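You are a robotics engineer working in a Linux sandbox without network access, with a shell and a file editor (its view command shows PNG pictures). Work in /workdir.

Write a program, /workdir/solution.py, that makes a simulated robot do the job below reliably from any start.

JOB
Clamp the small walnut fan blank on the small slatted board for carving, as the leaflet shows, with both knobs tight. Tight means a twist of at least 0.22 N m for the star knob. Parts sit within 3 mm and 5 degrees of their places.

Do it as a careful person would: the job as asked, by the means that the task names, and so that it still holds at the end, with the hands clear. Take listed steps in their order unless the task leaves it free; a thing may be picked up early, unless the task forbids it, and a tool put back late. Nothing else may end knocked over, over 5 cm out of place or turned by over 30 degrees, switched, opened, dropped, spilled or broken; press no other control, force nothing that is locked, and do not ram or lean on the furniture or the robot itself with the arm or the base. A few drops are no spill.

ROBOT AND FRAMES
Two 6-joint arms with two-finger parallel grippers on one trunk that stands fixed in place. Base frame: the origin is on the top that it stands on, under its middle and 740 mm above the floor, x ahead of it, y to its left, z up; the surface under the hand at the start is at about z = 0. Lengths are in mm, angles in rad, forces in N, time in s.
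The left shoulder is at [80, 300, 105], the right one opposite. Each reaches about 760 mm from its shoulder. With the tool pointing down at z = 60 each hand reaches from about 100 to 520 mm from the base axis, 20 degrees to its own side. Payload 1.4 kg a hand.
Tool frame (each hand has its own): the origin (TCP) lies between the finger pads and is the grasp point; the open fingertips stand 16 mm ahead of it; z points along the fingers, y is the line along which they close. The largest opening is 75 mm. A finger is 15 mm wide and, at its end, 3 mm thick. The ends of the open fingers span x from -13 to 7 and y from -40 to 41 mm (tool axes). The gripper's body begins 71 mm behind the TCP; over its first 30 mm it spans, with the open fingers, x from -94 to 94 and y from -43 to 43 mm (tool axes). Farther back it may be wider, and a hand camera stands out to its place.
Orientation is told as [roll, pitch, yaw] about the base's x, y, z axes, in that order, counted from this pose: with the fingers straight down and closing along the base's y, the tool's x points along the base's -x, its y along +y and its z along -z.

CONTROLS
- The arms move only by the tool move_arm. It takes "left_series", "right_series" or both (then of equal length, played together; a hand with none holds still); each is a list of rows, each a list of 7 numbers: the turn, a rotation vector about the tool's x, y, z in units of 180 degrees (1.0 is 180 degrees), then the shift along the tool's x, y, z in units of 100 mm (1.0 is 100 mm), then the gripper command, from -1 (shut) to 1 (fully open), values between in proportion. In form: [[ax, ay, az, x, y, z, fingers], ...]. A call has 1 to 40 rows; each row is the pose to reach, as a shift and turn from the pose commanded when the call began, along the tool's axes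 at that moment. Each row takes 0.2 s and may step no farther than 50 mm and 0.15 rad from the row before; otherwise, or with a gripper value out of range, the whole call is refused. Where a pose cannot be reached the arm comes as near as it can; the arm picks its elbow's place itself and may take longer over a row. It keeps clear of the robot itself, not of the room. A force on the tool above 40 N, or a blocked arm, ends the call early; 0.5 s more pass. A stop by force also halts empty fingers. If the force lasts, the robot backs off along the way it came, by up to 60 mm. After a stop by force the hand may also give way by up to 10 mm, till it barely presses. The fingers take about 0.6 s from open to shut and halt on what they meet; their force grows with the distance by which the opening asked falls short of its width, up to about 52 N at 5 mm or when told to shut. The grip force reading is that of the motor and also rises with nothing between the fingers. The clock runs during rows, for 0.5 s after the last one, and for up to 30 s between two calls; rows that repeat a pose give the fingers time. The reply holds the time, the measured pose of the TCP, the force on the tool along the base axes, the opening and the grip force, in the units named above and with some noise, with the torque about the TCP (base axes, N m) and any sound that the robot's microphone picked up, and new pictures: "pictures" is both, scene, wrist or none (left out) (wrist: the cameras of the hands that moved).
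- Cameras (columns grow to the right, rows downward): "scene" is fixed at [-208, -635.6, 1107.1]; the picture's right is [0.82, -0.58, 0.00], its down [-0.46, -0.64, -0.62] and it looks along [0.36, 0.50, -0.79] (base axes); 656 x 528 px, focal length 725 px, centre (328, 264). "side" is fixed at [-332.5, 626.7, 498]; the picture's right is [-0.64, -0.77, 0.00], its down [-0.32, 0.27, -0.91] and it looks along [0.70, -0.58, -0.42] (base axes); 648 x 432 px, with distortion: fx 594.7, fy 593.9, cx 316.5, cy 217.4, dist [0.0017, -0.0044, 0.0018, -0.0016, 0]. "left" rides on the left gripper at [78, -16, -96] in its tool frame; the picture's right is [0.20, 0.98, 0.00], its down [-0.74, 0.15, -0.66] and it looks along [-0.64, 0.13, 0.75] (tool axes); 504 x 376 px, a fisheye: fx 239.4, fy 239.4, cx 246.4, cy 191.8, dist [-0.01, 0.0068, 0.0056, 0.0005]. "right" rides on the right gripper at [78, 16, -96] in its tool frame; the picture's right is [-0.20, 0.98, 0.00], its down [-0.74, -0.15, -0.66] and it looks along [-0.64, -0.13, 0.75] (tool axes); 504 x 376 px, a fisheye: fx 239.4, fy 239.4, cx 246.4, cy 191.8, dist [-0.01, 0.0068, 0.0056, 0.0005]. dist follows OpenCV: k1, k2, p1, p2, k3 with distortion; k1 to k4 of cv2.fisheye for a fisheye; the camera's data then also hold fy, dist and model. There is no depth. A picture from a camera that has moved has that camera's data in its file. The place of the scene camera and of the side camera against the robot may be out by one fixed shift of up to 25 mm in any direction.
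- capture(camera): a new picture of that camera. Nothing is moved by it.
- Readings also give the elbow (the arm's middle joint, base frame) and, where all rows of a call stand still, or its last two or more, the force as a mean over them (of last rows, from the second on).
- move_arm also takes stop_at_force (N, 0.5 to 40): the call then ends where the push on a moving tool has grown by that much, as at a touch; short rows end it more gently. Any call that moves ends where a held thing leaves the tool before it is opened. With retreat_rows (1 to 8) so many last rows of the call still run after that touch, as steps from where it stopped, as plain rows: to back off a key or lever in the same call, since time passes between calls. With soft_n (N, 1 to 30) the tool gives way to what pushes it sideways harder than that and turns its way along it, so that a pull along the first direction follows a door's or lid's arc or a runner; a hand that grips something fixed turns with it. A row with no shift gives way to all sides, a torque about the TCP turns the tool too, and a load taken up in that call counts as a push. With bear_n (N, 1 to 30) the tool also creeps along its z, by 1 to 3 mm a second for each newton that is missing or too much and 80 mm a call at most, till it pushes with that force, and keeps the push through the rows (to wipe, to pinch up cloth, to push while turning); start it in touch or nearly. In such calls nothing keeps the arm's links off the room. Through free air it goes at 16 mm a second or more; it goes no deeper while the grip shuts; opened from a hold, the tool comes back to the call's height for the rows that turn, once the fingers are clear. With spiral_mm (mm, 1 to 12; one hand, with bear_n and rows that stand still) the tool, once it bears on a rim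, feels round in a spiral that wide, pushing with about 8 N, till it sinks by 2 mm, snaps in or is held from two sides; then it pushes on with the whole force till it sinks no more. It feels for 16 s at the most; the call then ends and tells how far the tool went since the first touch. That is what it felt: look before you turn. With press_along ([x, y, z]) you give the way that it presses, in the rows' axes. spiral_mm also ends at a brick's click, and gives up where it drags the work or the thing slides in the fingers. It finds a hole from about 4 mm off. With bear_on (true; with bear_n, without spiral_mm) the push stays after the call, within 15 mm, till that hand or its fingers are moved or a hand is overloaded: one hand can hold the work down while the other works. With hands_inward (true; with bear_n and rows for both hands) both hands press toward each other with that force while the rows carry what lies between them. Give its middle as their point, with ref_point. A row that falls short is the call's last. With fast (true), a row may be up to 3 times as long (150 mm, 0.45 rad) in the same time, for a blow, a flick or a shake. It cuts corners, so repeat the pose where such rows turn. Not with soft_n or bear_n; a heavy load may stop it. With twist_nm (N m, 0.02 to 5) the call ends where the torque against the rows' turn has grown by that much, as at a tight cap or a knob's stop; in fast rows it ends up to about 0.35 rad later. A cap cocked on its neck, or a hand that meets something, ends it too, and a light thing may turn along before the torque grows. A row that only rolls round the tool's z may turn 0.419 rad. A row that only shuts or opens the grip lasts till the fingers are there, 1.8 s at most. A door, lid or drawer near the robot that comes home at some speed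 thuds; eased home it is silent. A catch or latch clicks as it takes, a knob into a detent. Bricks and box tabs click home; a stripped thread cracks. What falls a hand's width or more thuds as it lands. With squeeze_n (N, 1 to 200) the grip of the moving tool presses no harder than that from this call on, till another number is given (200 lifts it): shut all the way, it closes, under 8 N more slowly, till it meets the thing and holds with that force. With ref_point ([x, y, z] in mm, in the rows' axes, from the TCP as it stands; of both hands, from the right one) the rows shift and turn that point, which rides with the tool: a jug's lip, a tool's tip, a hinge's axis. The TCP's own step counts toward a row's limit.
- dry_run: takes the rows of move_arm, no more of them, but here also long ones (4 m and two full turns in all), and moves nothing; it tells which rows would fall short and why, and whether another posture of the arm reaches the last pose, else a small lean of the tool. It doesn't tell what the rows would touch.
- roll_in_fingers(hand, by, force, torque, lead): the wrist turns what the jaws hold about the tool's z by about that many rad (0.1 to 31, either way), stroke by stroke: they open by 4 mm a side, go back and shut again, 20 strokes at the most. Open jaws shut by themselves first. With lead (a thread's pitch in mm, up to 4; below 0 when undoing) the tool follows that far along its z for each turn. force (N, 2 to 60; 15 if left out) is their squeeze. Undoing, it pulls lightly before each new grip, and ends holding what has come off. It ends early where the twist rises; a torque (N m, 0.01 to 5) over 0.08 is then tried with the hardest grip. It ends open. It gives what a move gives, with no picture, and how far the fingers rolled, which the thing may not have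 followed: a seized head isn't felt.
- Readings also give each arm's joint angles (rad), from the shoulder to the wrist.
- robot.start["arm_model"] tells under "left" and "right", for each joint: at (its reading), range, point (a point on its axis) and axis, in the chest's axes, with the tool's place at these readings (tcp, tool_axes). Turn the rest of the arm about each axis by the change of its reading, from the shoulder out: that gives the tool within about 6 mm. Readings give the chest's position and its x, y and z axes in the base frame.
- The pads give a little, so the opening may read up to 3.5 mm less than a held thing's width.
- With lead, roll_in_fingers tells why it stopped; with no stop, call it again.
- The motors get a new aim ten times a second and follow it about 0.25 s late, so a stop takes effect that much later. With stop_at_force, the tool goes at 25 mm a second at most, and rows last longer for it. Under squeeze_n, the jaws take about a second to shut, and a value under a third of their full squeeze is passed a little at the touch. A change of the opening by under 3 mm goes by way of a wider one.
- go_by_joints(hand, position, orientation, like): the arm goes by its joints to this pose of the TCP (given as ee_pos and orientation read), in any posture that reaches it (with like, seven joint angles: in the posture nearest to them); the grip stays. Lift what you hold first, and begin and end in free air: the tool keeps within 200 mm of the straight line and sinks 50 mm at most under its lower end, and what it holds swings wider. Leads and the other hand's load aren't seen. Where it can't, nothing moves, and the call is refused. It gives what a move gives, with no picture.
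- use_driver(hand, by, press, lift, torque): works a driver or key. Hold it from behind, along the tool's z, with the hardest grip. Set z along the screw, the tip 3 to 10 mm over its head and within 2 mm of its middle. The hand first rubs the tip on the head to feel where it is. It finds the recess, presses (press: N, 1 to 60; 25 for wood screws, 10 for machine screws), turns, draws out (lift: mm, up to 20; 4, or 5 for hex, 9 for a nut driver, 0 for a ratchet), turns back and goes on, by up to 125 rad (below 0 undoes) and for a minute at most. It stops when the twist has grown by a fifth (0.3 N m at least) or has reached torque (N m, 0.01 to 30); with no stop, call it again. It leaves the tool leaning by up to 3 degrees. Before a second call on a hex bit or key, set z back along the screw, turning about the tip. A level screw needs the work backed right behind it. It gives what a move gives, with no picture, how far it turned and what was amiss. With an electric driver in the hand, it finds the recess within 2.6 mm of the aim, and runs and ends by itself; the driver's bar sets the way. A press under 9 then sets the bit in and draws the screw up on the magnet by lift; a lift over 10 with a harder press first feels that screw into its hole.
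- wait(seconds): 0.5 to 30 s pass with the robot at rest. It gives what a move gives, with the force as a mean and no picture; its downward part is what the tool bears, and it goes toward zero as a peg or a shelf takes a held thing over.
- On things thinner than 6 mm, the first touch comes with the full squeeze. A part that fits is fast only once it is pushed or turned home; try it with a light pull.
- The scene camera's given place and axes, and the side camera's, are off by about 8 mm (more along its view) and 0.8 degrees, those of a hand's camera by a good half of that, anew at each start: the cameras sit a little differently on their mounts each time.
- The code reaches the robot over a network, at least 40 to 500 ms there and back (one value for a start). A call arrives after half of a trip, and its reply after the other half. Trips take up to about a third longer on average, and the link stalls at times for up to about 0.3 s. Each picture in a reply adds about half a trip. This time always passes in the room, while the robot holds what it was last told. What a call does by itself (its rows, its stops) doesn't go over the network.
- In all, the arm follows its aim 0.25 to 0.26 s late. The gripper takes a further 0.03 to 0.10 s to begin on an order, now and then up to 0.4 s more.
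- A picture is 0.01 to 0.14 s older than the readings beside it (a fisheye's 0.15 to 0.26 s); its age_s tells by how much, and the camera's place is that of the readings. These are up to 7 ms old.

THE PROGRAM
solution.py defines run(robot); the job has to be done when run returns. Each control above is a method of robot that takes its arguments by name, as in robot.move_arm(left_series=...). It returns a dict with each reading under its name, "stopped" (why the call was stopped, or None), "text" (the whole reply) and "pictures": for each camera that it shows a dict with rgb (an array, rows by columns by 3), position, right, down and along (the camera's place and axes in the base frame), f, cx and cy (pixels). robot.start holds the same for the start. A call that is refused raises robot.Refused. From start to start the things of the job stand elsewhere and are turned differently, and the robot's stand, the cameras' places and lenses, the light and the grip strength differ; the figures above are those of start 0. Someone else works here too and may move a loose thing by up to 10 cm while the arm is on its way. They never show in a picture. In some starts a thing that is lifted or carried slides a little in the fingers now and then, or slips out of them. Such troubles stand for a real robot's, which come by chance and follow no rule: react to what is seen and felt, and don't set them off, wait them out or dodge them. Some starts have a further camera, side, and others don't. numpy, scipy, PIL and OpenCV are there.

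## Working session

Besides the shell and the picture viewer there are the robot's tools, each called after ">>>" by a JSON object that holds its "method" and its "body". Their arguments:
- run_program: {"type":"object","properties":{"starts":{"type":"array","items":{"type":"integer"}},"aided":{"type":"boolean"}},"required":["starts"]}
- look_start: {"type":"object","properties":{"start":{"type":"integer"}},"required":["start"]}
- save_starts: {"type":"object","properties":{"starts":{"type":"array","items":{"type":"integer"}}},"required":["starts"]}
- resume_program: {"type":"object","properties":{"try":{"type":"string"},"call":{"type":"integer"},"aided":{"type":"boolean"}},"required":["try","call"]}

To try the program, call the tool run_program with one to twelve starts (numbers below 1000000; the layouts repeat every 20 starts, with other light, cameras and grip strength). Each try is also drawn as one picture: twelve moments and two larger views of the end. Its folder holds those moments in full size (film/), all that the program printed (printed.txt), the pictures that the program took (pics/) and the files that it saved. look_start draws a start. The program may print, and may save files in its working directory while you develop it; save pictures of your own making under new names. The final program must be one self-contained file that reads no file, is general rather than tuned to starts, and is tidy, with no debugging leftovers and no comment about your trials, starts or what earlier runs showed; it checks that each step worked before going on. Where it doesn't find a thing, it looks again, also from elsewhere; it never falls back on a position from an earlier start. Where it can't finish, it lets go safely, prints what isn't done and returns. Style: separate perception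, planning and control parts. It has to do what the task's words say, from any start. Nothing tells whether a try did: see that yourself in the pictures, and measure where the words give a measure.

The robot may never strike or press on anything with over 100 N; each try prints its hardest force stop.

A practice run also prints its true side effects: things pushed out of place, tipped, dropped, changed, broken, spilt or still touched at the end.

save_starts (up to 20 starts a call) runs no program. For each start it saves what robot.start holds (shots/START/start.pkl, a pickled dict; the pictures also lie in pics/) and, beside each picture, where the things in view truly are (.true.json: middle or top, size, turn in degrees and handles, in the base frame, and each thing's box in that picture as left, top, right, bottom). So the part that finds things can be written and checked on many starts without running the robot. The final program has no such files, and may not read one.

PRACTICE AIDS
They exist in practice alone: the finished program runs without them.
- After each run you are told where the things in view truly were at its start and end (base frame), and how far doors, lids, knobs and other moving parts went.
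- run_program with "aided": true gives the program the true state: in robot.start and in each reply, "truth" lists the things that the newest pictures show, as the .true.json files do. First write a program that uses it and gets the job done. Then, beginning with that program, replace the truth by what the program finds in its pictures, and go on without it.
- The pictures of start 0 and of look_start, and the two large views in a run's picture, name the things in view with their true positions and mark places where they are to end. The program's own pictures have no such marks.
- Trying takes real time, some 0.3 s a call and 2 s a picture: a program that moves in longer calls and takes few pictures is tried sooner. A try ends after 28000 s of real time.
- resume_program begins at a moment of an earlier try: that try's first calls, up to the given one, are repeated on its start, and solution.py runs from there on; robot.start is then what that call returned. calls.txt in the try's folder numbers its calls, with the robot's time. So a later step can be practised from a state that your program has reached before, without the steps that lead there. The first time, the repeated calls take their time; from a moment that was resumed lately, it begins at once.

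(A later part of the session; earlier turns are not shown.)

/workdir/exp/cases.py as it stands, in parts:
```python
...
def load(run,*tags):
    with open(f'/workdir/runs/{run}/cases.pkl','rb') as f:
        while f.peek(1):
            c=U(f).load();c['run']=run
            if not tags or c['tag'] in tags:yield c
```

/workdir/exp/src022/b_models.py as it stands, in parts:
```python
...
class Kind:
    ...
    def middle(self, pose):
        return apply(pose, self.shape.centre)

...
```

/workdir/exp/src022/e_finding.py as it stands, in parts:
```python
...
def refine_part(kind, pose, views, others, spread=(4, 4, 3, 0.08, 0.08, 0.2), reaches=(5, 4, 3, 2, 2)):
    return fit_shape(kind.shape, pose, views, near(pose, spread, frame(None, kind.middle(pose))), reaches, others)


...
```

View /workdir/v/m.png

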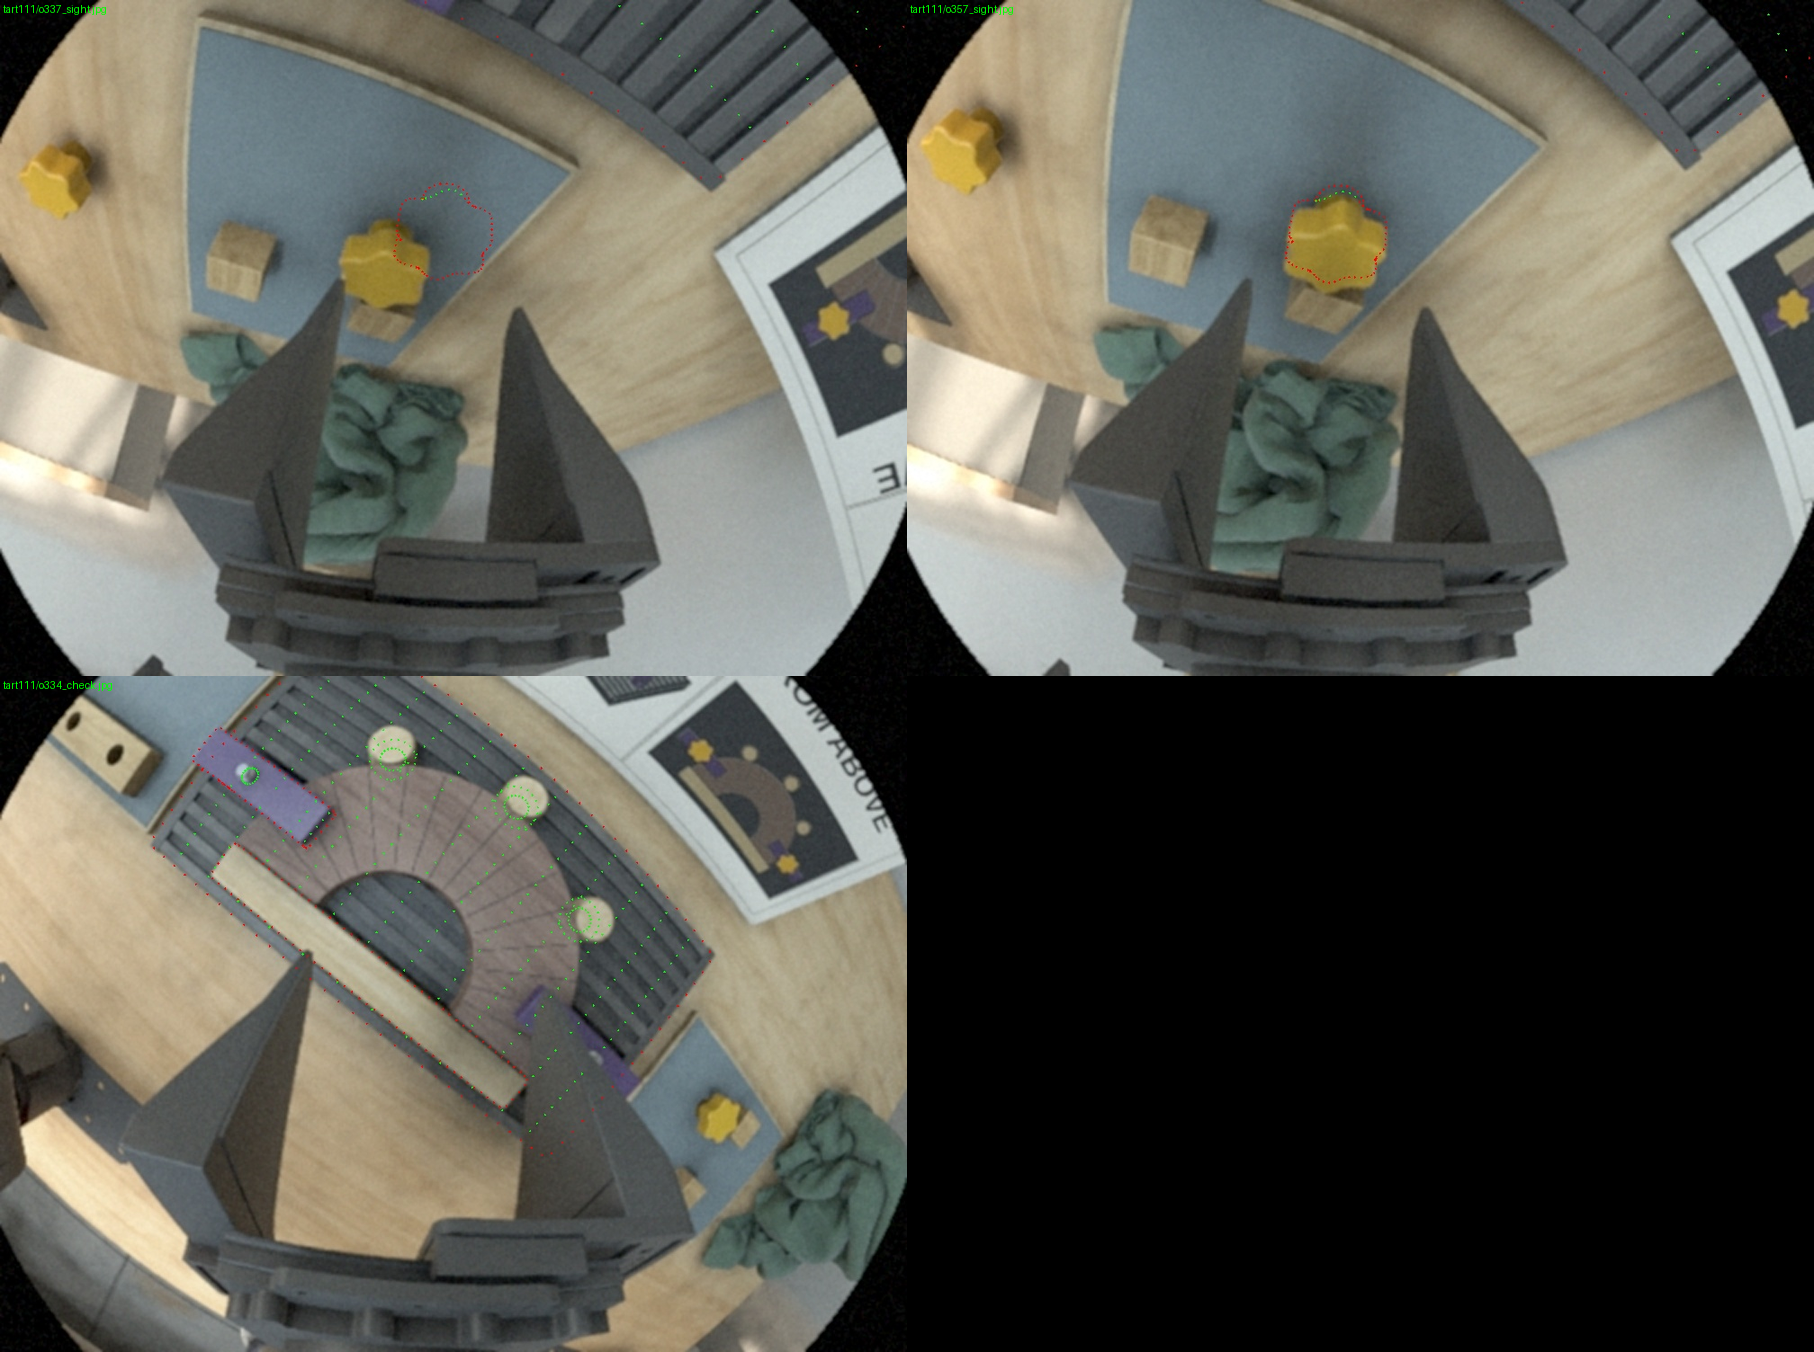

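```bash
cd /workdir && wc -l src/*.py && diff -rq src exp/src022; grep -n "def sight" -A45 src/j_handling.py
```

```text
   139 src/a_geometry.py
   332 src/b_models.py
   265 src/c_vision.py
   179 src/d_calibration.py
   397 src/e_finding.py
   135 src/f_routes.py
   249 src/g_grasps.py
   161 src/h_control.py
   222 src/i_survey.py
   253 src/j_handling.py
   160 src/k_job.py
  2492 total
Files src/__pycache__/c_vision.cpython-313.pyc and exp/src022/__pycache__/c_vision.cpython-313.pyc differ
Files src/__pycache__/d_calibration.cpython-313.pyc and exp/src022/__pycache__/d_calibration.cpython-313.pyc differ
Files src/__pycache__/f_routes.cpython-313.pyc and exp/src022/__pycache__/f_routes.cpython-313.pyc differ
Files src/__pycache__/g_grasps.cpython-313.pyc and exp/src022/__pycache__/g_grasps.cpython-313.pyc differ
Files src/__pycache__/i_survey.cpython-313.pyc and exp/src022/__pycache__/i_survey.cpython-313.pyc differ
35:    def sight(self, pose, views, spread):
36-        """The part's pose as the hand sees it from close by."""
37-        fit = refine_part(self.kind, pose, views, self.shop.things(self.part), spread)
38-        if fit.quality < (0.36 if self.kind is DOG else 0.48) and not self.part.failed_picks:
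39-            raise Mishap(f"the {self.kind.name} is not where it was")
40-        self.part.pose = fit.pose
41-        return fit.pose
42-
43-    def grip(self, pose, opening):
44-        shop, arm = self.shop, self.arm
45-        shop.travel(arm, arm.model.joints(hovering(self.kind, pose, pose @ self.grasp.tool)), shop.terrain(), opening)
46-        above = shop.look(arm)
47-        if self.part.place is not None:
48-            shop.anchor(arm, above)
49-        pose = self.sight(pose, [above], (4, 4, 0.7, 0.01, 0.01, 0.1))
50-        for height in (22, 7, 0, 0, 0):
51-            too_high = arm.steer(shifted(pose @ self.grasp.tool, EZ * height))[2]
52-            if height == 0 and too_high < 2.5:
53-                break
54-        if too_high > 5:
55-            raise Mishap(f"the fingers met something beside the {self.kind.name}")
56-        beside = shop.look(arm)
57-        pose = self.sight(pose, [above, beside], (2, 2, 1, 0.02, 0.02, 0.05))
58-        # The closing pads centre the part and square it up; the rest of its offset stays.
59-        offset = pose_step(inv(beside.tool) @ pose @ self.grasp.tool) * [1, 0, 1, 0, 1, 0]
60-        self.held = self.gripped = step_pose(offset) @ inv(self.grasp.tool)
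61-        arm.set_opening(0)
62-        self.check_grip()
63-
64-    def pick(self, pose, opening):
65-        try:
66-            self.grip(pose, opening)
67-            self.origin = self.part.pose
68-            self.arm.move_to(self.tool_for(self.origin, HOVER), 10)
69-            self.check_grip()
70-        except Mishap:
71-            self.part.failed_picks += (pose @ self.grasp.tool,)
72-            raise
73-        self.part.failed_picks = ()
74-
75-    def carry(self, pose):
76-        goal = self.arm.model.joints(self.tool_for(pose, HOVER))
77-        self.shop.travel(self.arm, goal, self.shop.terrain(self.part), load=apply(self.held, self.kind.shape.edges[::3, :3]))
78-
79-    def review(self, over_board, hanging=True):
80-        """Looks how the part sits in the fingers."""
```

```bash
cd /workdir && grep -n "def refine_part" -B1 -A30 src/e_finding.py; grep -n "def fit_shape" -A75 src/c_vision.py
```

```text
248-
249:def refine_part(kind, pose, views, others, spread=(4, 4, 3, 0.08, 0.08, 0.2), reaches=(5, 4, 3, 2, 2)):
250-    return fit_shape(kind.shape, pose, views, near(pose, spread, frame(None, kind.middle(pose))), reaches, others)
251-
252-
253-def cue_image(view, kind, masked=True):
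254-    cues = np.dstack([cv2.GaussianBlur(view.grain, (0, 0), 1.0), likeness(view.colour, np.float32(MATERIALS[kind.material]))])
255-    return cues * view.free[..., None] if masked else cues
256-
257-
258-def foot_levels(kind, point, ground):
259-    """The heights at which the lowest point of a part near a point may be; a dog may stand in a hole."""
260-    around = np.vstack([circle(radius, 8, point[:2]) for radius in (4, 0.7 * kind.shape.radius)])
261-    heights = np.unique(ground.height(around).round())
262-    levels = heights[np.diff(heights, prepend=-9) > 2]
263-    return np.r_[levels, levels[-1] - DOG_PEG] if kind is DOG and levels[-1] > DOG_PEG else levels
264-
265-
266-def settled(kind, pose, ground):
267-    """The nearest pose in which the part rests squarely on a level; the pose itself if none is near."""
268-    rests = unit(np.vstack([kind.spins[:, :3, :3] @ down for down in (*kind.downs, -EZ)]))
269-    down = -pose[2, :3]
270-    rest = rests[np.argmax(rests @ down)]
271-    if angle_between(rest, down) > 4 / kind.shape.radius:
272-        return pose
273-    R = pose[:3, :3] @ Rotation.align_vectors([down], [rest])[0].as_matrix()
274-    middle = kind.middle(pose)
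275-    square = frame(R, middle - R @ kind.shape.centre)
276-    gap = min(foot_levels(kind, middle, ground) - apply(square, kind.shape.vertices)[:, 2].min(), key=abs)
277-    return shifted(square, EZ * gap) if abs(gap) < 4 else pose
278-
279-
219:def fit_shape(shape, pose, views, prior, reaches=(5, 4, 3, 2, 2), others=(), slack=0.8, masked=True):
220-    """Moves a shape until its edges lie on those in the views.
221-
222-    prior maps a pose to residuals in units of their spread; slack (px) is how far each
223-    view as a whole may be out. The information refers to a step in the shape's frame.
224-    """
225-    drift = np.zeros(2 * len(views))
226-    for reach in reaches:
227-        rows, misses, strengths = [], [], []
228-        for k, view in enumerate(views):
229-            line, _ = visible_trace(view, shape, pose, others, masked)
230-            if reach > 2.5:
231-                line = line[line.edges[:, 15] != GROOVE]
232-            local, points = inv(view.pose) @ pose, line.edges[:, :3]
233-            moved = np.array([points + 0.01 * axis for axis in np.eye(3)]
234-                             + [points + 1e-4 * np.cross(axis, points) for axis in np.eye(3)])
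235-            slope = ((view.lens(apply(local, moved)) - line.pixels) * line.normals).sum(2).T
236-            block = np.zeros((len(points), 6 + len(drift)))
237-            block[:, :6] = slope / np.repeat([0.01, 1e-4], 3)
238-            block[:, 6 + 2 * k:8 + 2 * k] = line.normals
239-            line.pixels = line.pixels + drift[2 * k:2 * k + 2]
240-            offset, strength = find_edges(view, line, reach)
241-            trust = np.where(line.outline | (line.edges[:, 15] == PAINTED), 1.0, 0.4)
242-            rows.append(block)
243-            misses.append(offset)
244-            strengths.append(np.c_[strength, trust])
245-        A, miss, (strength, trust) = np.vstack(rows), np.concatenate(misses), np.vstack(strengths).T
246-        base = prior(pose)
247-        P = np.zeros((len(base) + len(drift), A.shape[1]))
248-        P[:len(base), :6] = np.array([prior(pose @ step_pose(1e-4 * axis)) - base for axis in np.eye(6)]).T / 1e-4
249-        P[len(base):, 6:] = np.eye(len(drift)) / slack
250-        pull = P.T @ np.r_[base, drift / slack]
251-        step = np.zeros(A.shape[1])
252-        for scale in (0.6 * reach, 0.35 * reach, 0.22 * reach):
253-            weight = strength * trust / (1 + ((A @ step - miss) / scale) ** 2) / max(0.8, scale) ** 2
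254-            normal = A.T @ (A * weight[:, None])
255-            step = np.linalg.solve(normal + P.T @ P + 1e-6 * np.eye(len(step)), A.T @ (weight * miss) - pull)
256-        pose, drift = pose @ step_pose(step[:6]), drift + step[6:]
257-    support, rough = ((strength * trust * np.exp(-0.5 * ((A @ step - miss) / width) ** 2)).sum() for width in (0.7, 1.8))
258-    return Fit(pose, trust.sum(), support, rough, normal[:6, :6])
259-
260-
261-def near(pose, spread, about=None):
262-    """A prior that holds a pose near this one; spread is along the axes of the frame `about`."""
263-    link = np.eye(4) if about is None else inv(pose) @ about
264-    home = inv(pose @ link)
265-    return lambda other: pose_step(home @ other @ link) / spread
```

```bash
cd /workdir && cat src/j_handling.py src/k_job.py
```

```text
from i_survey import *

# =============================================================================
# The job: handling one part
# =============================================================================

SNUG_TWIST, TIGHT_TWIST = 0.2, 0.5
# Offsets at which a hole is tried: along the pads, where a held part's place is least sure, and across them.
PROBES = ((0, 0), (2, 0), (-2, 0), (0, 2), (0, -2), (4, 0), (-4, 0))


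class Handling:
    """One arm at work on one part. held is the part's pose in the tool's frame while it is gripped."""

    def __init__(self, shop, hand, part, grasp):
        self.shop, self.arm, self.part, self.kind, self.grasp = shop, shop.use(hand), part, part.kind, grasp
        self.held = self.gripped = self.origin = None
        self.suspicion = 1.0

    @property
    def gripping(self):
        return self.held is not None and -5 < self.arm.opening - self.grasp.width < 3

    def tool_for(self, pose, height=0.0):
        return shifted(pose @ inv(self.held), EZ * height)

    def height_over(self, pose):
        return (self.arm.tool @ self.held - pose)[2, 3]

    def check_grip(self):
        self.part.pose = self.arm.tool @ self.held
        if not self.gripping:
            raise Mishap(f"the {self.kind.name} is not between the fingers as it should be")

    def sight(self, pose, views, spread):
        """The part's pose as the hand sees it from close by."""
        fit = refine_part(self.kind, pose, views, self.shop.things(self.part), spread)
        if fit.quality < (0.36 if self.kind is DOG else 0.48) and not self.part.failed_picks:
            raise Mishap(f"the {self.kind.name} is not where it was")
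        self.part.pose = fit.pose
        return fit.pose

    def grip(self, pose, opening):
        shop, arm = self.shop, self.arm
        shop.travel(arm, arm.model.joints(hovering(self.kind, pose, pose @ self.grasp.tool)), shop.terrain(), opening)
        above = shop.look(arm)
        if self.part.place is not None:
            shop.anchor(arm, above)
        pose = self.sight(pose, [above], (4, 4, 0.7, 0.01, 0.01, 0.1))
        for height in (22, 7, 0, 0, 0):
            too_high = arm.steer(shifted(pose @ self.grasp.tool, EZ * height))[2]
            if height == 0 and too_high < 2.5:
                break
        if too_high > 5:
            raise Mishap(f"the fingers met something beside the {self.kind.name}")
        beside = shop.look(arm)
        pose = self.sight(pose, [above, beside], (2, 2, 1, 0.02, 0.02, 0.05))
        # The closing pads centre the part and square it up; the rest of its offset stays.
        offset = pose_step(inv(beside.tool) @ pose @ self.grasp.tool) * [1, 0, 1, 0, 1, 0]
        self.held = self.gripped = step_pose(offset) @ inv(self.grasp.tool)
        arm.set_opening(0)
        self.check_grip()

    def pick(self, pose, opening):
        try:
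            self.grip(pose, opening)
            self.origin = self.part.pose
            self.arm.move_to(self.tool_for(self.origin, HOVER), 10)
            self.check_grip()
        except Mishap:
            self.part.failed_picks += (pose @ self.grasp.tool,)
            raise
        self.part.failed_picks = ()

    def carry(self, pose):
        goal = self.arm.model.joints(self.tool_for(pose, HOVER))
        self.shop.travel(self.arm, goal, self.shop.terrain(self.part), load=apply(self.held, self.kind.shape.edges[::3, :3]))

    def review(self, over_board, hanging=True):
        """Looks how the part sits in the fingers."""
        view = self.shop.look(self.arm)
        self.check_grip()
        if over_board:
            self.shop.anchor(self.arm, view)
        fit, slid = find_in_hand(self.kind, view, self.gripped, self.suspicion * hanging)
        if fit.quality > 0.3:
            self.held = inv(view.tool) @ fit.pose
            self.gripped = self.held if slid else self.gripped

    def release(self):
        """Opens the fingers and draws the hand straight up."""
        arm = self.arm
        self.part.pose, self.held = arm.tool @ self.held, None
        arm.set_opening(opening_for(self.grasp.width, RELEASE_GAP))
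        arm.rise(HOVER)

    def set_down(self, pose):
        self.carry(pose)
        self.review(False)
        for height in (14, 6, -1):
            self.arm.steer(self.tool_for(pose, height), 6)
        self.check_grip()
        self.release()

    def close_in(self, goal):
        """Brings the part to just above the point where it meets the board's fittings."""
        arm, entry = self.arm, self.kind.entry
        for _ in range(3):
            arm.move_to(self.tool_for(goal, entry + 14))
            arm.steer(self.tool_for(goal, entry + 8))
            if np.linalg.norm(arm.steer(self.tool_for(goal, entry + 2.5))[:2]) < 0.9:
                break

    def line_up(self, goal):
        self.arm.steer(self.tool_for(goal, self.kind.entry + 14))
        self.review(True)
        self.close_in(goal)

    def slip_on(self, goal):
        """Lowers the part with a light push, and tells whether it is down.

        Where it comes to rest on a rim, it is lifted and tried a little to the side.
        """
        arm, entry = self.arm, self.kind.entry
        self.line_up(goal)
        closing = unit(arm.tool[:3, 1] * [1, 1, 0])
        for along, across in PROBES:
            target = shifted(goal, along * np.cross(closing, EZ) + across * closing)
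            if along or across:
                self.close_in(target)
            arm.move_to(self.tool_for(target, entry - 13), 3)
            if np.linalg.norm((arm.tool @ self.held - goal)[:2, 3]) > 10:
                break
            if self.height_over(goal) < entry - 3:
                arm.move_to(self.tool_for(target, -8), 4)
            self.check_grip()
            if self.height_over(goal) < entry - 7:
                return True
        return False

    def slip_in_fan(self, goal):
        """Takes the blank past the dogs' tops on the fence's side, then down along the dogs, and centres it.

        If an end catches on the fence, the blank is rocked along the dogs until that end comes off.
        """
        arm = self.arm
        self.line_up(goal @ flat_pose(0, -2, 0))
        for forth, height in ((-2, 15), (4, 14), (3, 4), (1, -7)):
            arm.move_to(self.tool_for(goal @ flat_pose(0, forth, 0, height)), 3)
        for aside, turn, height in ((0, 0, 8), (0, 0.05, 6), (0, -0.05, 6), (5, 0, 6), (-5, 0, 6), (0, 0, -7)):
            if self.height_over(goal) > (4 if height < 0 else 8):
                arm.move_to(self.tool_for(goal @ flat_pose(aside, 4, turn, height)), 3)
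        self.check_grip()
        if self.height_over(goal) > 4:
            return False
        for _ in range(3):
            arm.ease()
            self.review(True, hanging=False)
            if abs(apply(inv(goal) @ arm.tool @ self.held, FAN.shape.centre)[0]) < 1.2:
                break
            for height in (7, 1.5, 7, -3):
                arm.steer(self.tool_for(goal, height), 4)
        return self.height_over(goal) < 4

    def turn_about(self, axis, tool, start, end):
        """Swings a tool pose, given in the frame `axis`, about that frame's z."""
        turns = np.linspace(start, end, int(abs(end - start) / 0.135) + 2)[1:]
        self.arm.play([self.arm.aim_for(axis @ flat_pose(0, 0, turn) @ tool) for turn in turns])

    def start_thread(self, goal, span):
        """Turns the knob on to the stud's end, and tells by a light pull whether the thread has taken."""
        self.line_up(goal)
        pressed = shifted(goal, EZ * (self.kind.entry - 5))
        self.arm.move_to(self.tool_for(pressed), 3)
        self.turn_about(pressed, inv(self.held), 0, -span)
        turned = goal @ flat_pose(0, 0, -span)
        height = self.height_over(goal)
        self.arm.move_to(self.tool_for(turned, height + 6), 3)
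        self.check_grip()
        if self.height_over(goal) < height + 2.5:
            self.arm.move_to(self.tool_for(turned, height), 3)
            return True
        return False

    def fit(self, goal):
        """Takes the part to its place on the board and lets it go there."""
        attempt = self.slip_in_fan if self.kind is FAN else self.slip_on
        if self.kind is KNOB:
            last, first = widest_stroke(self.arm.model, self.shop.terrain(self.part), goal, self.grasp.tool)
            goal, attempt = goal @ flat_pose(0, 0, first), partial(self.start_thread, span=first - last)
        place = inv(self.shop.board) @ goal
        for self.suspicion in (1.0, 1.5, 2.5):
            self.carry(self.shop.board @ place)
            self.review(True)
            if attempt(self.shop.board @ place):
                self.arm.ease()
                return self.release()
            self.arm.rise(HOVER - self.height_over(goal))
        raise Mishap(f"the {self.kind.name} does not go into its place")

    def wind(self, seat, start, end):
        """Turns the gripped knob in short steps until it is tight, or else to the stroke's end; returns its turn."""
        turn, twist = start, 0.0
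        while turn > end + 0.01 and not self.part.tight:
            step = min(np.radians(8 if twist > SNUG_TWIST else 24), turn - end)
            self.turn_about(shifted(seat, -1.5 * EZ), self.grasp.tool, turn, turn - step)
            turn, twist = turn - step, self.arm.twist
            if twist > TIGHT_TWIST:
                self.arm.rest()
                self.part.tight = self.arm.twist > TIGHT_TWIST - 0.05
        return turn

    def tighten(self, seat, stroke):
        """Screws a started knob down, stroke by stroke, until it takes the twist."""
        arm, first = self.arm, stroke.last + stroke.span
        heading = yaw_of(inv(seat) @ self.part.pose)
        start = first - (first - heading) % LOBE
        self.grip(self.part.pose @ flat_pose(0, 0, start - heading), STROKE_OPENING)
        arm.lead, to_go = np.zeros(6), 2 * np.pi * (FREE_THREAD / THREAD_PITCH + 1.5)
        while True:
            to_go -= start - self.wind(seat, start, stroke.last)
            if self.part.tight or to_go < 0:
                break
            arm.set_opening(STROKE_OPENING)
            self.turn_about(seat, self.grasp.tool, stroke.last, start := first)
            arm.set_opening(0)
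            self.check_grip()
        self.release()
        self.part.pose[:3, 3] = (self.shop.board @ KNOB.places[self.part.place])[:3, 3]
        if not self.part.tight:
            raise Mishap("the star knob turns without getting tight")

    def back_out(self):
        """Ends the work after a mishap, with the hand empty and clear of things."""
        if self.gripping and self.origin is not None:
            origin, self.origin = self.origin, None
            try:
                self.arm.rise(min(HOVER, STUD_TOP + 10 - self.lowest_point()))
                self.set_down(origin)
            except Mishap:
                self.lower_until_touch()
        if self.held is not None:
            self.release()
        self.arm.rise_clear(self.shop.terrain())

    def lowest_point(self):
        return apply(self.arm.tool @ self.held, self.kind.shape.vertices)[:, 2].min()

    def lower_until_touch(self):
        if self.gripping:
            pose = self.arm.tool @ self.held
            gap = self.shop.terrain(self.part).headroom(pose[None], self.kind.shape.edges[:, :3], (0,))[0, 0]
            self.arm.glide(shifted(self.arm.aim, -EZ * max(gap, 0)), 6, may_stop=True)
from j_handling import *

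# =============================================================================
# The job: its steps in the leaflet's order
# =============================================================================

STEPS = (DOG, FAN, CLAMP, KNOB)
MOST_MISHAPS, MOST_ROUNDS = 12, 60


class Job:
    def __init__(self, robot):
        self.shop = Workshop(robot)
        self.handling, self.unsure = None, []

    def open_places(self, kind):
        return [k for k in range(len(kind.places))
                if not any(part.kind is kind and part.place == k for part in self.shop.parts)]

    def sits_well(self, part, views):
        """Measures a fitted part, and tells whether it is in its place."""
        kind, place = part.kind, self.shop.board @ part.kind.places[part.place]
        spread = (2, 2, 0.7, 0.01, 0.01, 0.1) if len(views) == 1 else (3, 3, 3, 0.05, 0.05, 0.1)
        fit = refine_part(kind, part.pose, views, self.shop.things(part), spread)
        if fit.quality < 0.4 or not in_place(kind, fit.pose, place, FREE_THREAD if kind is KNOB and not part.tight else 0):
            return False
        part.pose = fit.pose
        return True

    def confirm(self, part, arm):
        """Checks the part that the hand has just let go of on the board."""
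        view = self.shop.look(arm)
        self.shop.anchor(arm, view)
        if not self.sits_well(part, [view]) and not self.sits_well(part, self.shop.board_views(part.centre)):
            part.place, part.tight = None, False
            raise Mishap(f"the {part.kind.name} does not sit in its place")

    def locate(self, part):
        """Finds a part whose pose is in doubt; it may turn out to be in a place of its kind."""
        shop, kind = self.shop, part.kind
        if part.place is not None and self.sits_well(part, shop.board_views(part.centre)):
            return
        part.place, part.tight = None, False
        shop.search(part)
        for found, k in itertools.product(shop.parts, self.open_places(kind)):
            if (found.kind is kind and found.pose is not None
                    and in_place(kind, found.pose, shop.board @ kind.places[k], FREE_THREAD if kind is KNOB else 0)):
                found.place = k

    def clearing_for(self, part):
        """A loose part that hems this one in, and the transfer that takes it away; None if there is none."""
        shop = self.shop
        gaps = {other: other.kind.shape.distance(apply(inv(other.pose), part.centre)) for other in shop.parts
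                if other is not part and other.place is None and other.pose is not None}
        for other in sorted((other for other in gaps if gaps[other] < FINGER_ROOM), key=gaps.get):
            if transfer := plan_clearing(shop.calibration.arms, shop.terrain(other), other.kind, other.pose, part.centre):
                return other, transfer
        return None

    def move_part(self, kind):
        """Fits one part of a kind, or else sets a part down elsewhere so that one can be fitted later."""
        shop, places = self.shop, self.open_places(kind)
        loose = [part for part in shop.parts if part.kind is kind and part.place is None]
        if all(part.pose is None for part in loose):
            return self.locate(loose[0])
        goals = [shop.board @ kind.places[k] for k in places]
        part, transfer = plan_transfer({
            part: TransferPlanner(shop.calibration.arms, shop.terrain(part), kind, part.pose, goals, part.failed_picks)
            for part in loose if part.pose is not None})
        if np.isinf(transfer.cost) or transfer.cramped >= (1 if part.failed_picks else 2):
            part, transfer = self.clearing_for(part) or (part, transfer)
        self.unsure = [part]
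        if np.isinf(transfer.cost):
            raise Mishap(f"no way to get hold of the {kind.name}")
        self.handling = Handling(shop, transfer.hand, part, transfer.grasp)
        self.handling.pick(transfer.start, transfer.opening)
        if transfer.goal is None:
            self.handling.set_down(transfer.end)
            return
        self.handling.fit(transfer.end)
        part.place = places[transfer.goal]
        self.confirm(part, self.handling.arm)
        self.unsure = []

    def tighten(self, knob):
        shop = self.shop
        seat = shifted(shop.board @ KNOB.places[knob.place], EZ * FREE_THREAD / 2)
        stroke = plan_stroke(shop.calibration.arms, shop.terrain(knob), seat)
        self.unsure = [knob]
        if stroke.span == 0:
            raise Mishap("no room to turn the star knob")
        self.handling = Handling(shop, stroke.hand, knob, stroke.grasp)
        self.handling.tighten(seat, stroke)
        self.confirm(knob, self.handling.arm)
        self.unsure = []

    def inspect(self):
        """Looks over all that has been fitted."""
        shop = self.shop
        views = shop.board_views(apply(shop.board, EZ * BOARD_TOP), (240, 280, 340))
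        for part in shop.parts:
            if part.place is not None and not self.sits_well(part, views):
                self.locate(part)

    def undone(self):
        parts = self.shop.parts
        return ([f"{part.kind.name} not fitted" for part in parts if part.place is None]
                + ["star knob not tight" for part in parts if part.kind is KNOB and not part.tight])

    def free_hand(self):
        handling, self.handling = self.handling, None
        if handling:
            handling.back_out()

    def advance(self):
        """Does the next thing that needs doing, and tells whether the job is finished."""
        shop = self.shop
        self.free_hand()
        started = [part for part in shop.parts if part.kind is KNOB and part.place is not None and not part.tight]
        kind = next((kind for kind in STEPS if self.open_places(kind)), None)
        if not shop.surveyed:
            shop.survey()
            self.unsure = [part for part in shop.parts if part.pose is None]
        elif self.unsure:
            self.locate(self.unsure.pop())
        elif started and kind in (KNOB, None):
            self.tighten(started[0])
        elif kind:
            self.move_part(kind)
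            if kind is CLAMP and not self.open_places(CLAMP):
                self.inspect()
        else:
            self.inspect()
            return not self.undone()
        return False

    def work(self):
        mishaps = 0
        for _ in range(MOST_ROUNDS):
            try:
                if mishaps == MOST_MISHAPS or self.advance():
                    break
            except Mishap as mishap:
                mishaps += 1
                print(f"Setback: {mishap}")

    def withdraw(self):
        for action in (self.free_hand, *(partial(self.shop.park, arm) for arm in self.shop.arms.values())):
            try:
                action()
            except Mishap as mishap:
                print(f"Setback while withdrawing: {mishap}")


def run(robot):
    job = Job(robot)
    job.work()
    job.withdraw()
    undone = job.undone()
    print(f"Not done: {'; '.join(undone)}." if undone else "The blank is clamped and both knobs are tight.")
```

```bash
cd /workdir && cat exp/cases.py; ls runs | tail -30; cat env.sh; ls t*.py | tail -20
```

```text
"pickling of perception calls (args + result + truth) so they can be re-run offline with newer code"
import pickle,sys,io
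import k_job as K
NAMES=dict(DOG=K.DOG,FAN=K.FAN,CLAMP=K.CLAMP,KNOB=K.KNOB,BOARD=K.BOARD,LEAFLET=K.LEAFLET,T0=K.TRAYS[0],T1=K.TRAYS[1],STANDS=K.ROBOT_STANDS)
NAMES.update({n+'.s':NAMES[n].shape for n in ('DOG','FAN','CLAMP','KNOB')});IDS={id(v):n for n,v in NAMES.items()}
def mkview(d):
    v=K.View.__new__(K.View);vars(v).update(d);return v
def mkterrain(z):
    import zlib;return K.Terrain(heights=K.np.frombuffer(zlib.decompress(z),'f4').reshape(K.Terrain.GRID.shape[:2]))
class P(pickle.Pickler):
    def persistent_id(s,o):return IDS.get(id(o))
    def reducer_override(s,o):
        import zlib
        if isinstance(o,K.View):return mkview,({k:v for k,v in vars(o).items() if k not in ('image','colour','free','grain','fine_grain')},)
        if isinstance(o,K.Terrain):return mkterrain,(zlib.compress(o.heights.astype('f4').tobytes()),)
        return NotImplemented
class U(pickle.Unpickler):
    def persistent_load(s,n):return NAMES[n]
def add(path,case):
    with open(path,'ab') as f:P(f).dump(case)
def load(run,*tags):
    with open(f'/workdir/runs/{run}/cases.pkl','rb') as f:
        while f.peek(1):
            c=U(f).load();c['run']=run
            if not tags or c['tag'] in tags:yield c
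018_start58
018_start59
018_start62
018_start72
019_start100
019_start101
019_start102
019_start103
019_start104
019_start105
019_start106
019_start107
020_start0
020_start5
021_start102
021_start108
021_start111
021_start112
021_start113
021_start119
021_start120
021_start123
028_start111
028_start312
028_start323
028_start341
028_start362
028_start386
028_start389
028_start394
R1='014_start31 014_start20 014_start21 014_start22 014_start23 014_start24 014_start26 014_start27 014_start28 014_start39 007_start17';R2='004_start0 004_start5 004_start8 004_start12 004_start13 004_start18 007_start9 012_start0 012_start5 012_start9 012_start18';export OMP_NUM_THREADS=1 OPENBLAS_NUM_THREADS=1;both(){ python3 $1 $R1 > v/a.txt 2>&1 & python3 $1 $R2 > v/b.txt 2>&1; wait; cat v/a.txt v/b.txt; }
two(){ python3 $1 0 > v/a.txt 2>&1 & python3 $1 1 > v/b.txt 2>&1; wait; sort v/a.txt v/b.txt; }
t43.py
t44.py
t45.py
t46.py
t47.py
t48.py
t49.py
t5.py
t50.py
t51.py
t52.py
t53.py
t54.py
t55.py
t56.py
t57.py
t6.py
t7.py
t8.py
t9.py
```

```bash
cd /workdir && . ./env.sh && grep -n "sight" exp/harness.py | head; cat > t58.py <<'EOF'
import sys,os,glob
sys.path[:0]=['src','exp']
import cases,k_job as K,numpy as np
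runs=[os.path.basename(os.path.dirname(p)) for p in sorted(glob.glob('runs/*/cases.pkl')) if os.path.basename(os.path.dirname(p))[:3] in('018','021','028')]
k=int(sys.argv[1])
for r in runs[k::2]:
    try:
        for c in cases.load(r,'sight'):
            print(r,{a:(type(b).__name__) for a,b in c.items()});raise SystemExit
    except Exception as e:print(r,'err',e)
EOF
python3 t58.py 0
```

```text
39:after(j_handling,'refine_part',fitlog('sight'));after(k_job,'refine_part',fitlog('check'))
68:after(j_handling,'refine_part',keep('sight'));after(k_job,'refine_part',keep('check'));after(j_handling,'find_in_hand',keep('hand'));after(i_survey,'find_parts',keep('find'))
018_start54 {'tag': 'str', 'n': 'int', 'args': 'tuple', 'out': 'Fit', 'truth': 'list', 'run': 'str'}
```

```bash
cd /workdir && . ./env.sh && sed -n 55,75p exp/harness.py; cat > t58.py <<'EOF'
import sys,os,glob
sys.path[:0]=['src','exp']
import cases,k_job as K,numpy as np
runs=[os.path.basename(os.path.dirname(p)) for p in sorted(glob.glob('runs/*/cases.pkl')) if os.path.basename(os.path.dirname(p))[:3] in('018','021','028')]
k=int(sys.argv[1]);tot=0
for r in runs[k::2]:
    try:
        for c in cases.load(r,'sight'):
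            kind,pose,views,others,spread=c['args'][:5]
            if len(views)!=1:continue
            tot+=1
            a=K.refine_part(kind,pose,views,others,spread)
            b=K.refine_part(kind,pose,views,others,spread,(10,7,5,3,2,2))
            d=lambda f:np.linalg.norm(kind.middle(f.pose)-kind.middle(pose))
            dd=np.linalg.norm(kind.middle(a.pose)-kind.middle(b.pose))
            if dd>0.7 or a.quality<.5:print(r,c['n'],kind.name,'q %.2f %.2f  moved %.1f %.1f  apart %.1f'%(a.quality,b.quality,d(a),d(b),dd))
    except Exception as e:print(r,'err',e)
print('total',tot)
EOF
time two t58.py
```

```text
after(Arm,'call',lambda o,a,c,**k:extra(a.reply) and 'spiral_mm' not in k and say('  NOTE',extra(a.reply)))
after(Handling,'grip',lambda o,h,*a:say('  gripped',st(h.arm)))
after(Handling,'height_over',lambda o,h,p:say('    at',r1((h.arm.tool@h.held-p)[:3,3]),st(h.arm)))
for n in ('slip_on','slip_in_fan'):after(Handling,n,lambda o,h,p:say('  home',o))
after(Handling,'start_thread',lambda o,h,p,span:say('  thread',o,round(np.degrees(span))))
TW=[]
after(Handling,'turn_about',lambda o,h,*a:TW.append(round(h.arm.twist*100)))
after(Handling,'wind',lambda o,h,s,a,b:(say('   wind',round(np.degrees(a-o)),h.part.tight,*TW),TW.clear()))
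before(Mishap,'__init__',lambda s,*a:say('MISHAP',*a))
after(Job,'__init__',lambda o,s,r:setattr(S,'job',s))
import cases
def keep(tag):
    return lambda o,*a:cases.add(S.out+'/cases.pkl',dict(tag=tag,n=len(S.r.log)-1,args=a,out=o,truth=[t for _,_,o in S.r.log[-14:][::-1] for t in o.get('truth') or []]))
after(j_handling,'refine_part',keep('sight'));after(k_job,'refine_part',keep('check'));after(j_handling,'find_in_hand',keep('hand'));after(i_survey,'find_parts',keep('find'))
before(TransferPlanner,'__init__',lambda s,*a:keep('plan')(None,*a))
def run(robot,replay=None):
    S.r=Rec(Replay(*replay,robot) if replay else robot)
    try:k_job.run(S.r);say('END',S.job.undone(),'cpu%.0f'%time.process_time())
    except SystemExit as e:print(e)
    except Exception:say('CRASH',traceback.format_exc());raise
    finally:
018_start56 143 bench dog q 0.68 0.49  moved 1.9 2.1  apart 1.8
018_start62 143 bench dog q 0.49 0.49  moved 1.5 1.5  apart 0.0
018_start72 111 bench dog q 0.47 0.46  moved 0.5 0.5  apart 0.1
018_start72 202 fan blank q 0.19 0.18  moved 0.9 3.4  apart 2.8
021_start108 112 bench dog q 0.39 0.39  moved 2.4 2.4  apart 0.0
021_start112 199 fan blank q 0.54 0.45  moved 1.3 6.6  apart 5.6
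021_start123 299 clamp q 0.57 0.58  moved 1.2 2.0  apart 0.9
021_start123 417 clamp q 0.36 0.34  moved 0.5 0.6  apart 0.1
028_start111 116 bench dog q 0.49 0.46  moved 1.0 1.0  apart 0.1
028_start111 240 fan blank q 0.64 0.53  moved 2.6 1.2  apart 1.9
028_start111 337 star knob q 0.16 0.18  moved 3.9 4.2  apart 0.6
028_start111 357 star knob q 0.23 0.77  moved 1.5 3.5  apart 2.4
028_start111 540 star knob q 0.22 0.71  moved 1.0 3.5  apart 2.6
028_start312 209 fan blank q 0.65 0.51  moved 1.0 6.4  apart 5.6
total 127
total 140
real	0m12.276s
user	0m20.313s
sys	0m2.284s
```

```bash
cd /workdir && . ./env.sh && grep -n "def anchor" -A22 src/i_survey.py; grep -n "def sight_board" -A22 src/d_calibration.py; sed -i 's/if len(views)!=1:continue/if len(views)==1:continue/' t58.py; two t58.py
```

```text
84:    def anchor(self, arm, view):
85-        """Corrects a view, and the arm in its present posture, by the board; tells whether that was seen."""
86-        sighting = (sight_board(view, self.board, (1.5, 0.004), self.things(), (5, 3, 2, 2))
87-                    or sight_board(view, self.board, (6, 0.03), self.things(), (14, 10, 7, 5, 3, 2, 2)))
88-        if sighting is None:
89-            return False
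90-        seen = view.pose @ sighting.board
91-        if np.abs(apply(seen, BOARD.vertices) - apply(self.board, BOARD.vertices))[:, :2].max() > 5:
92-            self.calibration.board = flat_pose(*seen[:2, 3], yaw_of(seen))
93-            self.follow_board()
94-        pose = self.board @ inv(sighting.board)
95-        arm.trim, view.pose = pose @ inv(view.pose) @ arm.trim, pose
96-        return True
97-
98-    def follow_board(self):
99-        for part in self.parts:
100-            if part.place is not None:
101-                part.pose = self.board @ part.kind.places[part.place]
102-
103-    def look_round(self, point, count, distances=(220, 260, 320)):
104-        """Yields the arm and its view from each of several sides of a point."""
105-        terrain = self.terrain()
106-        terrain.heights = terrain.heights.clip(CLAMP.tallest if self.missing(CLAMP) else DOG.tallest + TRAY_TOP)
112:def sight_board(view, board, spread, others=(), reaches=(7, 5, 3, 2, 2)):
113-    fit = fit_shape(BOARD, board, [view], near(board, np.repeat(spread, 3), view.pose), reaches, others, slack=0.01)
114-    if fit.support < 25 or fit.quality < 0.53:
115-        return None
116-    to_board = carry_step(inv(fit.pose) @ view.pose)
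117-    return Sighting(view, inv(view.pose) @ fit.pose, to_board.T @ fit.information @ to_board, fit.support)
118-
119-
120-class Calibration:
121-    """Both arms' models and the board's place, fitted to every sighting of the board."""
122-
123-    def __init__(self, rest_joints):
124-        self.arms = {hand: ArmModel(hand) for hand in HANDS}
125-        self.rest_joints = rest_joints
126-        self.fingers = {}
127-        self.sightings = []
128-        self.board = np.eye(4)
129-
130-    def place(self, view):
131-        arm = self.arms[view.hand]
132-        view.place(arm.tool(view.joints, view.swing_lag) @ arm.mount, arm.mount)
133-        return view
134-
018_start58 293 star knob q 0.45 0.46  moved 0.4 0.4  apart 0.0
021_start102 324 clamp q 0.57 0.60  moved 1.6 2.2  apart 0.9
021_start112 204 fan blank q 0.46 0.52  moved 0.7 5.7  apart 5.1
021_start120 240 clamp q 0.48 0.48  moved 0.5 0.5  apart 0.0
021_start120 263 clamp q 0.48 0.49  moved 0.5 0.5  apart 0.0
021_start123 422 clamp q 0.32 0.35  moved 0.7 1.1  apart 0.5
028_start312 214 fan blank q 0.60 0.47  moved 0.6 8.0  apart 7.8
028_start323 309 clamp q 0.64 0.62  moved 1.4 2.9  apart 2.7
028_start341 149 bench dog q 0.53 0.52  moved 0.7 2.3  apart 2.8
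total 124
total 138
```

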